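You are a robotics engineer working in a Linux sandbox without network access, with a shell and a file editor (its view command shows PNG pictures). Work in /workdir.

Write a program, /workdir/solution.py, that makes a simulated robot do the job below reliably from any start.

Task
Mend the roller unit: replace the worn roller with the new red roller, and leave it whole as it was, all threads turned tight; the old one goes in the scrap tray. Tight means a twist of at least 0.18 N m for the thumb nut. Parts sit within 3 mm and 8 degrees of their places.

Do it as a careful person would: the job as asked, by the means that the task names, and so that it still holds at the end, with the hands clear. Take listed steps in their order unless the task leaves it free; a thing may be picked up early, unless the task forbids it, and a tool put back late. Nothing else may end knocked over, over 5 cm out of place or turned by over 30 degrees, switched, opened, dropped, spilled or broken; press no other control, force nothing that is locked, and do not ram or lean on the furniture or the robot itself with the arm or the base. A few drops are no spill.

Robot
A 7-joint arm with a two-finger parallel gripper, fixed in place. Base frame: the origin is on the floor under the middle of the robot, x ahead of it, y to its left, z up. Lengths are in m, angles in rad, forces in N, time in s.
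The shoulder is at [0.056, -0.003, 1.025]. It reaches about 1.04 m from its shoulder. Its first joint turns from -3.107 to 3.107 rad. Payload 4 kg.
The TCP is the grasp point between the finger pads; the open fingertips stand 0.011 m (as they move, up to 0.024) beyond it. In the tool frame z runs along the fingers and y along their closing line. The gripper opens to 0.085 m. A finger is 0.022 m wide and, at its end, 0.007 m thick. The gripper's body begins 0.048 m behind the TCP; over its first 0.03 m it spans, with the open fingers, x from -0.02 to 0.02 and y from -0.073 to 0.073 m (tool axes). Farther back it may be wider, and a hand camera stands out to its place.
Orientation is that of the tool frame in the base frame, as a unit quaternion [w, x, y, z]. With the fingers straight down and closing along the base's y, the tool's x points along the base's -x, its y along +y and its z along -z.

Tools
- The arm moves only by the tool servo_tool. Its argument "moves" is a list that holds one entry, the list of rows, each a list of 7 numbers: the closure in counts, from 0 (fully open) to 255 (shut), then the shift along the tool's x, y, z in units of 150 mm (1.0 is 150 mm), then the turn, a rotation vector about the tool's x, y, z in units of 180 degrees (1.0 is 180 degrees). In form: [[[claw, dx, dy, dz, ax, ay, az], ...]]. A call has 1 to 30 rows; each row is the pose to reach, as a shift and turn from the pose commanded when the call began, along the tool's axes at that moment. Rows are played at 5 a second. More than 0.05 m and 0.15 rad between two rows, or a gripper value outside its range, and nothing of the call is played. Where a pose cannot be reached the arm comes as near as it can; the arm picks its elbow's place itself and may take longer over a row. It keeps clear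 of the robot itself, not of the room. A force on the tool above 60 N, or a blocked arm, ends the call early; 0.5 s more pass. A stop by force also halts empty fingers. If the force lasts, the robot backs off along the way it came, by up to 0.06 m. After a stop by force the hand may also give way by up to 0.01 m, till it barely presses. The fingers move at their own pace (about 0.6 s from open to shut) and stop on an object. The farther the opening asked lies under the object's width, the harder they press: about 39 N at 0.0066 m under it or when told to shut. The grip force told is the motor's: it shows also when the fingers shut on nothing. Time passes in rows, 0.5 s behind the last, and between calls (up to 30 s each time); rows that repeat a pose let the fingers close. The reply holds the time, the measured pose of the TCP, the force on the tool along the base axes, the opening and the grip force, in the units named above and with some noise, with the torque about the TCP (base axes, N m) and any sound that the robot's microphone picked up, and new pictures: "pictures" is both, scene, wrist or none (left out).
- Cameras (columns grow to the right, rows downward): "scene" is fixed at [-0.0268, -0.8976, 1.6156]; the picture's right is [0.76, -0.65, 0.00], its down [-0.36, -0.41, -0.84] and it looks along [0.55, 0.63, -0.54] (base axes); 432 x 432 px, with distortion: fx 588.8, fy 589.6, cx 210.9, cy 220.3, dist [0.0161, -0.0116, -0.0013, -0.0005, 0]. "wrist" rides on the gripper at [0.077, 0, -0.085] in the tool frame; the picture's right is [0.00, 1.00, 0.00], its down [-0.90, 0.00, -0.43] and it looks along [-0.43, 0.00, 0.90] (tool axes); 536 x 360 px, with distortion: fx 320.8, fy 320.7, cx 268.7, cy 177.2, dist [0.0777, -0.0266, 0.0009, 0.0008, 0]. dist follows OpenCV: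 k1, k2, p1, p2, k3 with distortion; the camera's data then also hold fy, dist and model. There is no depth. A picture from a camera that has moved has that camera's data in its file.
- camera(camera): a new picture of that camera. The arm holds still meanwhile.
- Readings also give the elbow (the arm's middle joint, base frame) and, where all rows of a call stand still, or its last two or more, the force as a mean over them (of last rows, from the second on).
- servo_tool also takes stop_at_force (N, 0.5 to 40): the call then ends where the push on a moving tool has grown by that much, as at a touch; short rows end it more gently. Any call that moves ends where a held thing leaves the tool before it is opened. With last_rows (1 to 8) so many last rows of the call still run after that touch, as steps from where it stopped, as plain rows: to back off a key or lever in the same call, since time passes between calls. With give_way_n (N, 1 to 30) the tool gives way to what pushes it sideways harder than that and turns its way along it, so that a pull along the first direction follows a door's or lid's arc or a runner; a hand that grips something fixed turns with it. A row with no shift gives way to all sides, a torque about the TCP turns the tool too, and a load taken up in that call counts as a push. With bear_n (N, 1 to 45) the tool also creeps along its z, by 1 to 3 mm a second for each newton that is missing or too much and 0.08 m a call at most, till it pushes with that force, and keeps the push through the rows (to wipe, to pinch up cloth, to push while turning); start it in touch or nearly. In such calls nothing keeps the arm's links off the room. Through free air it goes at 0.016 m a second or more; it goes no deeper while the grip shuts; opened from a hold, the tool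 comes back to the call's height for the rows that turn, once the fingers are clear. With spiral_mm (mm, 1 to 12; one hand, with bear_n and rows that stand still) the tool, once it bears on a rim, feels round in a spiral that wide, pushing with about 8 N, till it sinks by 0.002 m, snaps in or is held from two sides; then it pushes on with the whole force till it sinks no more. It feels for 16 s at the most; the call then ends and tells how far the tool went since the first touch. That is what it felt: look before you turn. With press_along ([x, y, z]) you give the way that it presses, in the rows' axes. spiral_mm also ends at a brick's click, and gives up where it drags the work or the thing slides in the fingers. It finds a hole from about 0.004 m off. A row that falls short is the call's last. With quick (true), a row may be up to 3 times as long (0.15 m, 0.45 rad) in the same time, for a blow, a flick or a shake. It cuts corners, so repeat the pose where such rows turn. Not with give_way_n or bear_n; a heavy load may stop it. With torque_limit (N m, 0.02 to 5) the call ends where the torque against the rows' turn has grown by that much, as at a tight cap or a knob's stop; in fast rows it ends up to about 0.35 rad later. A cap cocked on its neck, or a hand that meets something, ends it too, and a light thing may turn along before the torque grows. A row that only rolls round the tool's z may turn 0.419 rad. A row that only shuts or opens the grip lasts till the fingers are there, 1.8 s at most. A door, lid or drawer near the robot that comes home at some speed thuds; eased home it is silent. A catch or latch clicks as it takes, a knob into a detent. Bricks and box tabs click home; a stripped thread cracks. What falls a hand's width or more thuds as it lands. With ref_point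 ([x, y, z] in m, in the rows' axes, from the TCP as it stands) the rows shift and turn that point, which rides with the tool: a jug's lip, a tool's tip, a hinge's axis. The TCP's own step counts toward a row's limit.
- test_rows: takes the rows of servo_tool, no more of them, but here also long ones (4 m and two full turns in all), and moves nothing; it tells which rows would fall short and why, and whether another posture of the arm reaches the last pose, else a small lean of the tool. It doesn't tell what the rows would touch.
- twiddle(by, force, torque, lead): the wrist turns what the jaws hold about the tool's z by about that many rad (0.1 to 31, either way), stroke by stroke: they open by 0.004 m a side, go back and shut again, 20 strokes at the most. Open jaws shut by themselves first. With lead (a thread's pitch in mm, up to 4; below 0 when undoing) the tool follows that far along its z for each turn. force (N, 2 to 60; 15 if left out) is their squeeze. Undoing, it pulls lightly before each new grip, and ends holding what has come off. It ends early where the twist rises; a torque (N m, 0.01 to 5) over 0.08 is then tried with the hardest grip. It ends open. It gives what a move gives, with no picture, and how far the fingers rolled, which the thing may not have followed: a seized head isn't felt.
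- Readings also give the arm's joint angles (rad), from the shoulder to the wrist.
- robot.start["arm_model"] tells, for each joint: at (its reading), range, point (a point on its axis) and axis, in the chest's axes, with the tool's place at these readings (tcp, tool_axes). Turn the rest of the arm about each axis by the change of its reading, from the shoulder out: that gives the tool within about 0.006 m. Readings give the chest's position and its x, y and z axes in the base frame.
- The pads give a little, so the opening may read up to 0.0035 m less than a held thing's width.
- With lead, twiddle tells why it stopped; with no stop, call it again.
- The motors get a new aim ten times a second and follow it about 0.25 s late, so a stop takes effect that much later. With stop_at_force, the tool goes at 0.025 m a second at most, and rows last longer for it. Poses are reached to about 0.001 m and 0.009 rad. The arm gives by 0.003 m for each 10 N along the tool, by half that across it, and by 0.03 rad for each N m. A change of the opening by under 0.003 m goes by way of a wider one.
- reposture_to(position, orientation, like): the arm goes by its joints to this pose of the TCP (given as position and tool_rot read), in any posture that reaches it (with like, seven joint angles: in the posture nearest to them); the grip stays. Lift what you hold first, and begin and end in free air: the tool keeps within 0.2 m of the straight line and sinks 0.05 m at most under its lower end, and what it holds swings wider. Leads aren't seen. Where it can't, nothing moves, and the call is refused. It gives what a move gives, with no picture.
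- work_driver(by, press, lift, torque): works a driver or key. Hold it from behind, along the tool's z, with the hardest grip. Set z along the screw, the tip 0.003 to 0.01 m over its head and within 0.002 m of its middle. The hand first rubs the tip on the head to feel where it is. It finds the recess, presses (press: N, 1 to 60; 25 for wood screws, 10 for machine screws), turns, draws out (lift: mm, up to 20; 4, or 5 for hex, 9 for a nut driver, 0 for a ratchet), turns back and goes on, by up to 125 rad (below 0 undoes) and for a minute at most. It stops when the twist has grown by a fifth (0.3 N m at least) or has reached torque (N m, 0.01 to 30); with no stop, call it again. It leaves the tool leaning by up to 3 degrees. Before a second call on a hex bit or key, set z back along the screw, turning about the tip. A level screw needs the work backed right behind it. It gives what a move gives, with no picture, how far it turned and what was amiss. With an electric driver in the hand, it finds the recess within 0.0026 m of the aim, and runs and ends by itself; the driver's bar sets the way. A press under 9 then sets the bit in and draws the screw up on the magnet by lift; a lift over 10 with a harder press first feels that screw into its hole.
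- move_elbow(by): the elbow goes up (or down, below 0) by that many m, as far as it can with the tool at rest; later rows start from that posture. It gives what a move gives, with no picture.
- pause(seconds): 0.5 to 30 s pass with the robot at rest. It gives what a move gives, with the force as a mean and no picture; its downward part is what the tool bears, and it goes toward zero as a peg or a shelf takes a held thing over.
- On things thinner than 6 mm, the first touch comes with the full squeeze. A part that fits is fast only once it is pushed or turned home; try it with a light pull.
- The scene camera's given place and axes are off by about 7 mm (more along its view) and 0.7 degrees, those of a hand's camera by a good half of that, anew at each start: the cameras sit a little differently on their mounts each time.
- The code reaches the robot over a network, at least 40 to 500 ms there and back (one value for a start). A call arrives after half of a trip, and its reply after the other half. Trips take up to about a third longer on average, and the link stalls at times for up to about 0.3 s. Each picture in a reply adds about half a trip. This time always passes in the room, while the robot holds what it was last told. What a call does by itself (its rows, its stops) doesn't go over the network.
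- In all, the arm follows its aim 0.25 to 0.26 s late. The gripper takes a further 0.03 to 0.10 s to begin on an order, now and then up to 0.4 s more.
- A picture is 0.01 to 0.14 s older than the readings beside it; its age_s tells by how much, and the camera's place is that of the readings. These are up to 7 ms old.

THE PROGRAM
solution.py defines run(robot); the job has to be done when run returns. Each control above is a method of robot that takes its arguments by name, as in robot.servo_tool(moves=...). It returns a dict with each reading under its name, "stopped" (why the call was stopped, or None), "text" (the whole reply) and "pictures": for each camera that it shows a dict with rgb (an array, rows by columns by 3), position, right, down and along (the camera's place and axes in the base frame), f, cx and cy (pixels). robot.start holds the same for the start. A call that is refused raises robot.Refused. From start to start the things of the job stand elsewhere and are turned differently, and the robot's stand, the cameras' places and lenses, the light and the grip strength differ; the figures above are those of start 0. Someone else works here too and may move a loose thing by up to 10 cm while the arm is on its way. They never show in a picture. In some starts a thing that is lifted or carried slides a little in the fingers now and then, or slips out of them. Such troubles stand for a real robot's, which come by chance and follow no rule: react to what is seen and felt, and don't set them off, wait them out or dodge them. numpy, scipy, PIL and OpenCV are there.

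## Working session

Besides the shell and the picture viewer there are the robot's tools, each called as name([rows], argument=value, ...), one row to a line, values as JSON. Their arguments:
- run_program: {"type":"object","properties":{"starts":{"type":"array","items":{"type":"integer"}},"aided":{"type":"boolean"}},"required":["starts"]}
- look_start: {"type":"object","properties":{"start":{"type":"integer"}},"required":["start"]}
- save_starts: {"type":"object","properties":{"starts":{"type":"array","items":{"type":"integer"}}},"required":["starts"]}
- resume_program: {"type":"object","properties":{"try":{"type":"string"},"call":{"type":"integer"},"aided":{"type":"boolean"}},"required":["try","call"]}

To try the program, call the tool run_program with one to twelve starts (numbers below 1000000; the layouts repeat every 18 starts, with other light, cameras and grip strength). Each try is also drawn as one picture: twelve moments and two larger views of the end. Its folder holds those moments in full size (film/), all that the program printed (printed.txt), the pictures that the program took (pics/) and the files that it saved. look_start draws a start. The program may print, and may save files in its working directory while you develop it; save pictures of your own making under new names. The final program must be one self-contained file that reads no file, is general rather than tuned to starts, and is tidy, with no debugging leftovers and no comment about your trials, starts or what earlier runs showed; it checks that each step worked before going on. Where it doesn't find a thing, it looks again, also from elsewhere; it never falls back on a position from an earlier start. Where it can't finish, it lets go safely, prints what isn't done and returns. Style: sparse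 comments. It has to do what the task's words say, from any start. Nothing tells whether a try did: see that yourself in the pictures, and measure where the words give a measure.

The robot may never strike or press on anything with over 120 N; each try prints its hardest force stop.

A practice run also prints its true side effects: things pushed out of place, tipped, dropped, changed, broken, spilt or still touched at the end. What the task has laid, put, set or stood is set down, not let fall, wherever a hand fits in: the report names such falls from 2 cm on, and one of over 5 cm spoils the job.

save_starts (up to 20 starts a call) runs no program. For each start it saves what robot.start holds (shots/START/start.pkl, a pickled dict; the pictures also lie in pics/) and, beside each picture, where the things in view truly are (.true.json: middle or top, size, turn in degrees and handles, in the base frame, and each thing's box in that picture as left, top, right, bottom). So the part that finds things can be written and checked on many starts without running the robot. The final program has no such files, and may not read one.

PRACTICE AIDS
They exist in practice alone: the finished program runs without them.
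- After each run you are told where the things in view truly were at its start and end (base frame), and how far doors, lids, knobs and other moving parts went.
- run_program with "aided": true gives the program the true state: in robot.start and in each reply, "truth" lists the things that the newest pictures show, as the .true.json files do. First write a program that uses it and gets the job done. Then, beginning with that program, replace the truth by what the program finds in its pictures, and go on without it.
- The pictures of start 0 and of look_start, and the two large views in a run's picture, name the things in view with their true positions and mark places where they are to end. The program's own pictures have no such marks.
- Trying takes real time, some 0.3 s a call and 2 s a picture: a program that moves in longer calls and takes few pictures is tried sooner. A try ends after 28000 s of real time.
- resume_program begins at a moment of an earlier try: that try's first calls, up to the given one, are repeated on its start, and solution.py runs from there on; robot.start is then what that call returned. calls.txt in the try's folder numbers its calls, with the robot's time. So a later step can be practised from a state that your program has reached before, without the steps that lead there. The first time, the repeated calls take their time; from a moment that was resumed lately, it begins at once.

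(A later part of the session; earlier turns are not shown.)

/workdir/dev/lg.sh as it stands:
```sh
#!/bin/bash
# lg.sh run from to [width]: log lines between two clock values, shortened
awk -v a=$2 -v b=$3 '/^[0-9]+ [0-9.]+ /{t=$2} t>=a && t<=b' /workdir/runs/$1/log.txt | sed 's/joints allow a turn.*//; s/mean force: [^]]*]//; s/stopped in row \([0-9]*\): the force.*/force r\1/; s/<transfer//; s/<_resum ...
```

```bash
cd /workdir; cp dev/clean_v6.py solution.py; r=$(ls runs | tail -1); dev/lg.sh $r 0 9999 230 | grep -v " ev " | head -60
```

```text
1 633.7 fingers<spread<see_on_studs<locate 2  [0.6414, -0.0592, 0.8827] yaw 1.576 tilt 0.003 J[-0.1 0.8 0.0 1.2 -0.0 1.1 -1.4] F [-0.3, -0.3, -0.3] gap 0.032 0.0 
2 635.5 travel<see_on_studs<locate 5  [0.6604, -0.0041, 0.8762] yaw 1.574 tilt 0.003 J[0.0 0.8 0.0 1.1 -0.0 1.2 -1.5] F [0.0, -0.2, -0.2] gap 0.032 0.0 
3 636.5 look<see_on_studs<locate 1  [0.6604, -0.0043, 0.8762] yaw 1.574 tilt 0.000 J[0.0 0.8 0.0 1.1 -0.0 1.2 -1.5] F [-0.2, 0.3, 0.2] gap 0.032 0.1 
   PIC 001_see_on_studs
4 642.4 travel<see_on_studs<locate 24  [0.6598, -0.0056, 0.8895] yaw -2.221 tilt 0.002 J[-0.3 0.9 -0.6 1.1 0.4 1.3 0.7] F [0.1, 0.1, -0.2] gap 0.032 0.0 
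5 644.6 travel<see_on_studs<locate 7  [0.6603, -0.0046, 0.8762] yaw -1.574 tilt 0.000 J[-0.3 0.9 -0.7 1.1 0.6 1.3 1.2] F [-0.3, -0.2, -0.2] gap 0.032 0.1 
6 645.6 look<see_on_studs<locate 1  [0.6604, -0.0045, 0.8763] yaw -1.574 tilt 0.003 J[-0.3 0.9 -0.7 1.1 0.6 1.3 1.2] F [0.2, -0.4, 0.8] gap 0.032 0.1 
   PIC 002_see_on_studs
7 647.5 fingers<spread<lookouts<search_small<locate 2  [0.6603, -0.0045, 0.8763] yaw -1.574 tilt 0.003 J[-0.3 0.9 -0.7 1.1 0.6 1.3 1.2] F [-1.1, -0.2, -0.5] gap 0.0851 0.1 
8 653.1 travel<lookouts<search_small<locate 24  [0.6598, -0.0055, 0.9291] yaw 2.219 tilt 0.004 J[-0.1 0.8 -0.1 1.1 0.1 1.3 -1.0] F [-0.2, -0.2, 0.3] gap 0.0851 0.0 
9 655.4 travel<lookouts<search_small<locate 7  [0.6591, -0.005, 0.9393] yaw 1.568 tilt 0.004 J[0.0 0.8 0.0 1.0 -0.0 1.3 -1.6] F [-0.6, -1.0, -0.3] gap 0.0851 0.0 
10 656.4 look<lookouts<search_small<locate 1  [0.6591, -0.0049, 0.9393] yaw 1.568 tilt 0.002 J[0.0 0.8 0.0 1.0 -0.0 1.3 -1.6] F [0.1, 0.5, -0.1] gap 0.0851 0.0 
   PIC 003_lookouts
11 669.0 fingers<spread<see_loose<search_small<locate 2  [0.6591, -0.0049, 0.9394] yaw 1.568 tilt 0.004 J[0.0 0.8 0.0 1.0 -0.0 1.3 -1.6] F [0.4, -0.3, 0.1] gap 0.0396 0.0 
12 674.7 travel<see_loose<search_small<locate 24  [0.625, -0.0242, 0.8606] yaw -3.138 tilt 0.384 J[-0.3 0.6 -0.3 1.8 0.4 0.4 -0.3] F [-0.8, 0.1, -0.6] gap 0.0396 0.1 
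13 675.9 travel<see_loose<search_small<locate 2  [0.6251, -0.0236, 0.86] yaw -3.139 tilt 0.481 J[-0.2 0.6 -0.2 1.9 0.4 0.2 -0.3] F [-0.6, -0.4, 0.4] gap 0.0396 0.0 
14 676.9 look<see_loose<search_small<locate 1  [0.625, -0.0237, 0.8598] yaw -3.139 tilt 0.481 J[-0.2 0.6 -0.2 1.9 0.4 0.2 -0.3] F [0.2, 0.7, 0.5] gap 0.0396 0.2 
   PIC 004_see_loose
15 688.1 fingers<spread<close_on<pick 2  [0.625, -0.0237, 0.8598] yaw -3.139 tilt 0.481 J[-0.2 0.6 -0.2 1.9 0.4 0.2 -0.3] F [0.2, 0.1, 0.4] gap 0.0235 0.0 
16 690.9 feel<close_on<pick 17 {'saf': 6} [0.6242, -0.0235, 0.8323] yaw -3.139 tilt 0.481 J[-0.2 0.6 -0.2 1.9 0.4 0.1 -0.3] F [-0.5, -0.5, 0.5] gap 0.0235 0.1 STOP force r9
17 693.1 feel<rise<close_on<pick 7 {'saf': 20} [0.6249, -0.0239, 0.8638] yaw -3.139 tilt 0.481 J[-0.2 0.6 -0.2 1.9 0.4 0.2 -0.3] F [-0.2, -0.3, 0.1] gap 0.0235 0.0 
## 693 call 17 thrust collar: the fingers met something on the way down
18 705.3 fingers<spread<see_loose<locate 2  [0.6249, -0.0238, 0.8634] yaw -3.139 tilt 0.481 J[-0.2 0.6 -0.2 1.9 0.4 0.2 -0.3] F [-0.7, 0.1, -0.4] gap 0.0395 0.0 
19 707.1 travel<see_loose<locate 5  [0.6255, -0.0218, 0.8616] yaw 2.875 tilt 0.477 J[0.1 0.6 0.1 1.9 0.4 0.3 -0.6] F [0.0, 0.9, 0.6] gap 0.0395 0.1 
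20 708.1 look<see_loose<locate 1  [0.6255, -0.0216, 0.8615] yaw 2.875 tilt 0.477 J[0.1 0.6 0.1 1.9 0.4 0.3 -0.6] F [0.3, 0.3, 0.7] gap 0.0395 0.0 
   PIC 005_see_loose
21 719.1 fingers<spread<close_on<pick 2  [0.6255, -0.0216, 0.8616] yaw 2.875 tilt 0.477 J[0.1 0.6 0.1 1.9 0.4 0.3 -0.6] F [0.3, -0.8, -0.2] gap 0.0235 0.1 
22 721.7 travel<close_on<pick 9  [0.6371, -0.0244, 0.8676] yaw 3.138 tilt 0.239 J[-0.1 1.0 -0.2 0.9 0.2 1.5 -0.1] F [0.6, 0.3, 0.4] gap 0.0235 0.0 
23 724.9 feel<close_on<pick 19 {'saf': 6} [0.637, -0.0247, 0.8303] yaw 3.140 tilt 0.239 J[-0.1 1.0 -0.2 0.9 0.2 1.4 -0.1] F [-1.3, 1.3, 0.2] gap 0.0235 0.1 STOP force r12
24 727.1 feel<rise<close_on<pick 7 {'saf': 20} [0.6373, -0.0237, 0.8616] yaw 3.140 tilt 0.239 J[-0.1 1.0 -0.2 0.9 0.2 1.5 -0.1] F [0.1, -0.3, 0.5] gap 0.0235 0.1 
## 727 call 24 thrust collar: the fingers met something on the way down
25 739.0 fingers<spread<see_loose<locate 2  [0.6375, -0.0237, 0.862] yaw 3.140 tilt 0.239 J[-0.1 1.0 -0.2 0.9 0.2 1.5 -0.1] F [0.6, 0.0, -0.8] gap 0.0394 0.0 
26 741.7 travel<see_loose<locate 9  [0.6249, -0.0203, 0.8636] yaw 2.881 tilt 0.476 J[0.1 0.6 0.1 1.9 0.3 0.3 -0.6] F [-0.1, -0.7, -0.2] gap 0.0394 0.0 
27 742.7 look<see_loose<locate 1  [0.6249, -0.0204, 0.8632] yaw 2.882 tilt 0.476 J[0.1 0.6 0.1 1.9 0.3 0.3 -0.6] F [-0.6, -0.1, 0.1] gap 0.0394 0.1 
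   PIC 006_see_loose
28 755.6 fingers<spread<close_on<pick 2  [0.6249, -0.0204, 0.8633] yaw 2.882 tilt 0.476 J[0.1 0.6 0.1 1.9 0.3 0.3 -0.6] F [0.4, -0.4, 0.7] gap 0.0234 0.1 
29 758.3 feel<close_on<pick 17 {'saf': 6} [0.6252, -0.0204, 0.8346] yaw 2.882 tilt 0.476 J[0.1 0.6 0.1 1.9 0.3 0.2 -0.6] F [-1.1, -0.1, 1.4] gap 0.0234 0.2 STOP force r10
30 760.5 feel<rise<close_on<pick 7 {'saf': 20} [0.625, -0.0218, 0.8647] yaw 2.880 tilt 0.477 J[0.1 0.6 0.1 1.9 0.3 0.3 -0.6] F [0.0, 0.1, -0.5] gap 0.0234 0.1 
## 760 call 30 thrust collar: the fingers met something on the way down
31 772.9 fingers<spread<see_loose<locate 2  [0.6251, -0.0216, 0.8645] yaw 2.882 tilt 0.476 J[0.1 0.6 0.1 1.9 0.3 0.3 -0.6] F [0.1, 0.6, 0.1] gap 0.0396 0.0 
32 778.6 travel<see_loose<locate 24  [0.6261, -0.0218, 0.8632] yaw -1.564 tilt 0.003 J[-0.4 0.9 -0.6 1.3 0.5 1.1 1.3] F [0.9, -0.4, 0.2] gap 0.0396 0.1 
33 783.2 travel<see_loose<locate 19  [0.6249, -0.0193, 0.8621] yaw -0.263 tilt 0.479 J[-0.4 0.7 -0.6 1.9 1.2 0.5 1.8] F [-0.5, 0.3, -0.4] gap 0.0396 0.0 
34 784.3 look<see_loose<locate 1  [0.6251, -0.0197, 0.8621] yaw -0.265 tilt 0.479 J[-0.4 0.7 -0.6 1.9 1.2 0.5 1.8] F [0.2, 0.0, 0.2] gap 0.0396 0.0 
   PIC 007_see_loose
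35 797.2 fingers<spread<close_on<pick 2  [0.6251, -0.0197, 0.8621] yaw -0.265 tilt 0.479 J[-0.4 0.7 -0.6 1.9 1.2 0.5 1.8] F [-0.5, -0.5, -0.2] gap 0.0238 0.0 
36 799.9 feel<close_on<pick 17 {'saf': 6} [0.6256, -0.021, 0.835] yaw -0.264 tilt 0.485 J[-0.3 0.7 -0.5 1.9 1.4 0.5 1.7] F [-0.6, 0.9, 0.5] gap 0.0238 0.0 STOP force r9
37 802.1 feel<rise<close_on<pick 7 {'saf': 20} [0.6268, -0.0195, 0.865] yaw -0.265 tilt 0.485 J[-0.4 0.7 -0.6 1.9 1.2 0.5 1.8] F [0.5, 0.5, -1.0] gap 0.0238 0.1 
## 802 call 37 thrust collar: the fingers met something on the way down
38 814.2 fingers<spread<see_loose<locate 2  [0.6268, -0.0192, 0.8651] yaw -0.263 tilt 0.479 J[-0.4 0.7 -0.6 1.9 1.2 0.6 1.8] F [0.8, 0.1, 0.4] gap 0.0397 0.0 
39 820.0 travel<see_loose<locate 24  [0.6319, -0.0242, 0.8655] yaw -2.103 tilt 0.008 J[-0.3 0.8 -0.5 1.3 0.4 1.1 0.8] F [0.8, 0.5, 0.7] gap 0.0397 0.0 
40 825.5 travel<see_loose<locate 24  [0.639, -0.0324, 0.8643] yaw 1.569 tilt 0.007 J[0.0 0.8 0.2 1.2 -0.1 1.1 -1.4] F [0.3, 0.7, -0.4] gap 0.0397 0.1 
41 827.9 travel<see_loose<locate 7  [0.6389, -0.034, 0.868] yaw 1.574 tilt 0.477 J[-0.3 0.9 -0.0 1.2 -0.4 1.3 -1.1] F [0.2, 0.1, 0.8] gap 0.0397 0.0 
42 829.1 look<see_loose<locate 1  [0.6389, -0.0339, 0.8678] yaw 1.574 tilt 0.477 J[-0.3 0.9 -0.0 1.2 -0.4 1.3 -1.1] F [0.8, 0.2, -0.3] gap 0.0397 0.1 
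   PIC 008_see_loose
43 840.6 fingers<spread<close_on<pick 2  [0.6389, -0.0339, 0.8678] yaw 1.574 tilt 0.477 J[-0.3 0.9 -0.0 1.2 -0.4 1.3 -1.1] F [0.8, 0.4, 0.1] gap 0.0236 0.0 
44 843.5 feel<close_on<pick 18 {'saf': 6} [0.639, -0.0323, 0.8367] yaw 1.574 tilt 0.477 J[-0.3 0.9 -0.0 1.2 -0.5 1.2 -1.1] F [0.3, 0.2, 0.1] gap 0.0236 0.0 STOP force r11
45 845.9 feel<rise<close_on<pick 7 {'saf': 20} [0.6382, -0.033, 0.8663] yaw 1.573 tilt 0.475 J[-0.3 0.9 -0.0 1.2 -0.5 1.3 -1.1] F [-1.0, 0.7, -0.2] gap 0.0236 0.1 
## 846 call 45 thrust collar: the fingers met something on the way down
46 857.1 fingers<spread<see_loose<locate 2  [0.6382, -0.033, 0.8663] yaw 1.574 tilt 0.477 J[-0.3 0.9 -0.0 1.2 -0.5 1.3 -1.1] F [-0.1, -0.7, -0.1] gap 0.0395 0.0 
47 862.8 travel<see_loose<locate 24  [0.6384, -0.0328, 0.8671] yaw -2.867 tilt 0.004 J[-0.2 0.8 -0.2 1.2 0.2 1.1 0.2] F [1.3, 0.5, 0.3] gap 0.0395 0.1 
```

```bash
cd /workdir; ls; ls dev; diff -r dev/src_v6 dev/src_v7a; cat dev/build.sh
```

```text
dev
pics
runs
shots
solution.py
start0
base.py
build.sh
clean_v5.py
clean_v6.py
drops.py
droptest.py
e1.py
e2.py
e3.py
e4.py
e5.py
e6.py
ed.py
harness.py
lg.sh
measure.py
mk.sh
mk2.sh
mock.py
mock2.py
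mont.py
mounts.pkl
mounts2.pkl
oldstate.py
p0_head.py
p1_view.py
res.sh
s12_guard.st
s12_plate.st
src
src_v1
src_v2
src_v3
src_v4
src_v5
src_v6
src_v7a
t1.py
t2.py
t3.py
t4.py
t5.py
t6.py
t7.py
t8.py
t9.py
tools.py
torture.py
u1.py
u2.py
u3.py
u4.py
u5.py
u6.py
units.pkl
v1.py
v2.py
v3.py
v4.py
v6.py
v7.py
v8.py
w0.py
w1.py
w2.py
w3.py
diff -r dev/src_v6/5_job.py dev/src_v7a/5_job.py
72c72,74
<         room = np.minimum(bench.headroom(points, 0.018, bench.obstacles(self.held)) - 0.008,
---
>         # A load may slide down as far as the fingertips.
>         clearance = self.held.size[2] - self.held.tips + 0.001 if self.held else 0.008
>         room = np.minimum(bench.headroom(points, 0.018, bench.obstacles(self.held)) - clearance,
547,549c549,550
<             hand = rest * self.grip.inverse()
<             sunk = min(0.0, hand.out(hand_points(self.arm.gap))[:, 2].min())
<             grasp = Grasp(hand.shifted(-UP * sunk), self.arm.gap, self.arm.gap + 0.014)
---
>             grasp = Grasp(rest * self.grip.inverse(), self.arm.gap, self.arm.gap + 0.014)
>             grasp.pose.p[2] -= min(0.0, grasp.points()[:, 2].min())
778d778
<                 fallen = False
781a782
>                     fallen = False
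800c801
<         arm, setbacks = self.arm, suppress(Trouble, self.arm.robot.Refused)
---
>         arm, setbacks = self.arm, suppress(Exception)
819c820
<     except (Trouble, robot.Refused) as trouble:
---
>     except Exception as trouble:
#!/bin/bash
cd /workdir; cat dev/src/*.py "$@" > solution.py; python3 -c "import ast;ast.parse(open('/workdir/solution.py').read())" && wc -l solution.py
```

```bash
cd /workdir; cp -r dev/src dev/src_v7b; cp dev/src_v7a/*.py dev/src/; ls dev/src; dev/build.sh; cp solution.py dev/clean_v7.py; awk 'length>120' solution.py | wc -l; grep -n -i "harness\|torture\|truth\|open(\|pickle" solution.py; python3 -m pyflakes solution.py 2>&1 | head; sed -n '/^class Job/,$p' solution.py | sed -n 1,140p
```

```text
0_head.py
1_view.py
2_parts.py
3_arm.py
4_bench.py
5_job.py
1830 solution.py
0
python3.13: No module named pyflakes
class Job:
    def __init__(self, robot):
        self.arm = Arm(robot)
        self.bench = Bench(BENCH_HEIGHT)
        self.nuts = [replace(NUT, name=f"{side} thumb nut", station=x, berth=(1.6 * x, 0.185))
                     for side, x in zip(("left", "right"), STUDS)]
        self.sleeves = [replace(SLEEVE, name=f"{side} spacer sleeve", station=x, berth=(1.55 * x, 0.125))
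                        for side, x in zip(("left", "right"), STUDS)]
        self.guard = replace(GUARD, berth=(0.0, 0.21))
        self.plate = replace(PLATE, berth=(0.0, 0.13))
        self.collar = replace(COLLAR, berth=(-0.14, 0.075))
        self.worn = replace(ROLLER, name="worn roller", colour="brown", berth=(0.0, 0.13))
        self.new = replace(ROLLER, berth=(0.0, 0.13))
        self.tray = replace(TRAY)
        self.bench.parts = [*self.nuts, *self.sleeves, self.guard, self.plate, self.collar,
                            self.worn, self.new, self.tray]
        self.carried, self.grip = None, None
        self.failed_grasps, self.failed_spots = [], []

    def steps(self):
        def strip(part):
            return f"take off the {part.name}", lambda: self.transfer(part, self.is_aside, self.park)

        def refit(part):
            return f"fit the {part.name}", lambda: self.transfer(part, self.is_seated, self.insert)

        def tighten(nut):
            return f"tighten the {nut.name}", lambda: self.tighten(nut)

        def discard():
            self.transfer(self.worn, self.is_in_tray, self.scrap)

        return [("find the unit, the tray and the red roller", self.survey),
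                *map(strip, [*self.nuts, self.guard, *self.sleeves, self.plate]),
                ("tell which roller is worn", self.find_worn), strip(self.collar),
                ("put the worn roller in the scrap tray", discard),
                *map(refit, [self.new, self.collar, self.plate, *self.sleeves[::-1], self.guard, *self.nuts[::-1]]),
                *map(tighten, self.nuts),
                ("check the finished unit", self.inspect), ("check the scrap tray", discard)]

    # ------------------------------------------------------------ getting about

    @property
    def held(self):
        return self.carried if self.arm.holding else None

    def hand_and_load(self):
        points = hand_points(max(self.arm.gap, self.arm.opening))
        return np.vstack([points, self.held.points(self.grip)]) if self.held else points

    def travel(self, goal):
        """Go to the goal, or as low over it as is safe, clearing everything on the way."""
        arm, bench = self.arm, self.bench
        if arm.strained:
            self.limber_up()
        start, end = arm.now, arm.state(goal)
        states, body = arm.route(start, end), self.hand_and_load()
        points = np.array([arm.leaned(arm.pose_of(state)).out(body) for state in states])
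        # A load may slide down as far as the fingertips.
        clearance = self.held.size[2] - self.held.tips + 0.001 if self.held else 0.008
        room = np.minimum(bench.headroom(points, 0.018, bench.obstacles(self.held)) - clearance,
                          points[..., 2].min(1) - bench.level - 0.058)
        heights = states[:, 2] + np.maximum(-room, 0)
        lowest = heights[-1]
        heights = np.max([heights, np.r_[heights[1:], 0], np.r_[0, heights[:-1]]], axis=0)
        states[:, 2] = np.minimum(np.maximum.accumulate(heights), np.maximum.accumulate(heights[::-1])[::-1])
        if arm.follow([*states, np.r_[end[:2], lowest, end[3:]]], 0.022 if self.held else 0.03):
            arm.rise(0.02)
            raise Mishap("the hand met something on its way")

    def limber_up(self):
        arm, height = self.arm, self.bench.level + OVERHEAD
        with suppress(Strain):
            arm.rise(height - arm.pose.p[2])
        if arm.pose.p[2] > height - 0.05:
            with suppress(arm.robot.Refused):
                arm.unfold(height)

    def spread(self, opening):
        """Set the empty fingers, first rising clear of whatever they would meet as they open."""
        arm, bench = self.arm, self.bench
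        room = bench.headroom(arm.pose.out(hand_points(opening)), 0.005, bench.obstacles())
        if opening > arm.gap + 0.004 and room < 0:
            if arm.opening < arm.gap - 0.002:
                arm.fingers(arm.gap + 0.006)
            arm.rise(min(0.005 - room, 0.15))
        arm.fingers(opening)

    def view_from(self, position, yaw):
        self.travel(Pose(position, tool_axes(yaw)))
        return self.arm.look()

    def view_of_unit(self, x, y, z, turned=0.0):
        self.spread(WIDEST)
        return self.view_from(self.bench.unit.out([x, y, z]), self.bench.unit.heading + turned)

    def lower(self, goal, slack):
        """Sink towards the goal, slowly for the last of the slack. True if something is touched."""
        if self.arm.pose.p[2] > goal.p[2] + slack + 0.004 and self.arm.feel(goal.shifted(UP * slack), 4, 0.004):
            return True
        return self.arm.feel(goal, 3, 0.0015)

    # ------------------------------------------------------------ the survey

    def survey(self):
        arm, bench = self.arm, self.bench
        arm.fingers(WIDEST)
        arm.unfold(bench.level + OVERHEAD)
        views = []
        for x, yaw in ((0.55, PI / 2), (0.66, 1.5 * PI)):
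            for y in np.linspace(0.3, -0.42, 5) * np.sin(yaw):
                arm.follow([arm.state(Pose(vec(x, y, bench.level + OVERHEAD), tool_axes(yaw)))], 0.035)
                views.append(arm.look())
            if self.find_unit(views) and self.find_loose(self.tray, views):
                break
        else:
            raise Trouble("the roller unit or the scrap tray is not to be seen")
        self.find_loose(self.new, views)
        bench.chart(views, bench.obstacles())
        self.feel_bench()
        views += self.calibrate(views)
        for part in (self.tray, self.new):
            self.find_loose(part, views)
        bench.bare[:] = False
        bench.chart(views, bench.obstacles())
        if not self.new.pose:
            self.new.pose, self.new.lost = bench.unit, True
            self.locate(self.new)

    def on_bare_bench(self, view, part, pose):
        """Tells a thing on the bench from its picture on the leaflet."""
        return view.share("bench", pose.out(part.contour(0.02))) > 0.4

    def find_unit(self, views):
        bench, found = self.bench, []
        footprint = replace(GUARD, size=(0.129, 0.04, 0))
        for view in views:
            below = vec(*view.cam.p[:2], bench.level + GUARD.seat)
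            for _, pose in sightings(view, self.guard, below + lattice(0.4, 0.004), 0.004)[:3]:
                rough = Pose(pose.p - UP * GUARD.seat, spin(pose.heading % PI))
```

```bash
cd /workdir; tail -110 solution.py; cat /tmp/f.py; ls runs | tail -20
```

```text
        for _ in range(20):
            arm.roll(arm.middle_yaw(nut.pose.p) + SWING, SHUT, rise)
            if arm.gap < 0.8 * nut.width:
                raise Mishap("the fingers lost the nut")
            nut.pose.p[2] = min(nut.pose.p[2] + rise, highest)
            self.take_hold(nut, self.nut_grasp(nut, 1))
            if self.nut_comes_away():
                return
            self.wind_back(nut, -1)
        raise Trouble(f"the {nut.name} does not come off")

    def screw_on(self, nut):
        arm, sink = self.arm, THREAD_PITCH * SWING / PI
        seat, middle = self.bench.seat(nut), arm.middle_yaw(arm.pose.p)
        start = arm.pose
        for _ in range(3):
            arm.roll(middle - SWING, SHUT, bear_n=5, torque_limit=0.25)
            if not self.nut_comes_away():
                break
            arm.roll(middle + SWING, SHUT)
            arm.settle(start.shifted(UP * 0.005))
            arm.feel(start.shifted(-UP * 0.003), 5, 0.001)
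        else:
            raise Mishap("it does not take to its thread")
        nut.pose = seat.shifted(UP * (THREAD_LENGTH - sink))
        for _ in range(16):
            self.wind_back(nut, 1)
            if not arm.roll(middle - SWING, nut.width - 0.003, -sink, torque_limit=0.12):
                nut.pose.p[2] = max(nut.pose.p[2] - sink, seat.p[2])
            elif nut.pose.p[2] < seat.p[2] + 0.002:
                break
        arm.fingers(nut.width + 0.014)

    def tighten(self, nut):
        """Turn the nut till it resists with the full twist, and again from a fresh grip."""
        arm, grasp = self.arm, self.nut_grasp(nut, 0).pose
        self.spread(nut.width + 0.014)
        self.travel(grasp)
        if arm.feel(grasp, 6, 0.004):
            raise Trouble(f"the fingers do not go over the {nut.name}")
        firm = 0
        for _ in range(6):
            self.wind_back(nut, 0)
            arm.settle(grasp)
            stopped = arm.twiddle(by=6, force=15, torque=TIGHT, lead=1000 * THREAD_PITCH)
            firm = firm + 1 if "rose to the torque" in str(stopped) else 0
            if firm == 2:
                return
        raise Trouble(f"the {nut.name} does not get tight")

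    # ------------------------------------------------------------ putting it together

    def transfer(self, part, arrived, deliver):
        """Look, then do what the part needs next, till it is seen where it belongs."""
        fallen = False
        for _ in range(ATTEMPTS):
            try:
                if self.held:
                    self.park(part)
                if part is self.worn:
                    self.find_tray()
                self.locate(part)
                # A part that has fallen into place is still taken up and set down properly.
                if arrived(part) and not fallen:
                    return
                if part.upright or deliver == self.scrap:
                    self.pick(part)
                    deliver(part)
                    fallen = False
                else:
                    self.stand_up(part)
            except Mishap as mishap:
                print(f"{part.name}: {mishap}")
                if isinstance(mishap, Slip):
                    part.pose, part.lost = Pose((self.arm.pose * self.grip).p, np.eye(3)), True
                    self.failed_spots.clear()
                    fallen = True
        raise Trouble(f"the {part.name} did not get there in {ATTEMPTS} attempts")

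    def inspect(self):
        for place in ((0, 0.02, 0.19, PI / 2), (0, 0, 0.2), (0, 0, 0.2, PI)):
            if self.view_of_unit(*place).support(unit_outline, self.bench.unit) > 0.6:
                return
        raise Trouble("the unit does not look as it did")

    def withdraw(self):
        """Set down whatever is held, and take the hand clear."""
        arm, setbacks = self.arm, suppress(Exception)
        with setbacks:
            if self.held:
                self.park(self.held)
        with setbacks:
            if self.held:
                arm.feel(Pose(vec(*arm.pose.p[:2], self.bench.level), arm.pose.R), 3, 0.003)
        with setbacks:
            arm.fingers(max(arm.opening, min(arm.gap + 0.012, WIDEST)))
            arm.rise(max(0.0, self.bench.level + 0.25 - arm.pose.p[2]))


def run(robot):
    job = Job(robot)
    steps = job.steps()
    try:
        while steps:
            steps[0][1]()
            print("done:", steps.pop(0)[0])
    except Exception as trouble:
        print("Stopped:", trouble)
        print("Not done:", "; ".join(name for name, _ in steps))
    job.withdraw()
import cv2,glob,numpy as np,sys
ims=[]
for r in sys.argv[1:]:
    f=sorted(glob.glob('/workdir/runs/%s/film/*.png'%r))[-1]; im=cv2.imread(f); im=cv2.resize(im,(400,400),interpolation=cv2.INTER_CUBIC)
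    cv2.putText(im,r,(3,14),0,.5,(0,255,255),1); ims.append(im)
while len(ims)%4: ims.append(ims[0]*0)
cv2.imwrite('/tmp/b.png',np.vstack([np.hstack(ims[k:k+4]) for k in range(0,len(ims),4)]))
036_start206
036_start207
036_start208
036_start209
036_start210
036_start211
037_start204
038_start204
039_start204
040_start300
040_start301
040_start302
040_start303
040_start304
040_start305
040_start306
040_start307
040_start308
040_start309
041_start302
```

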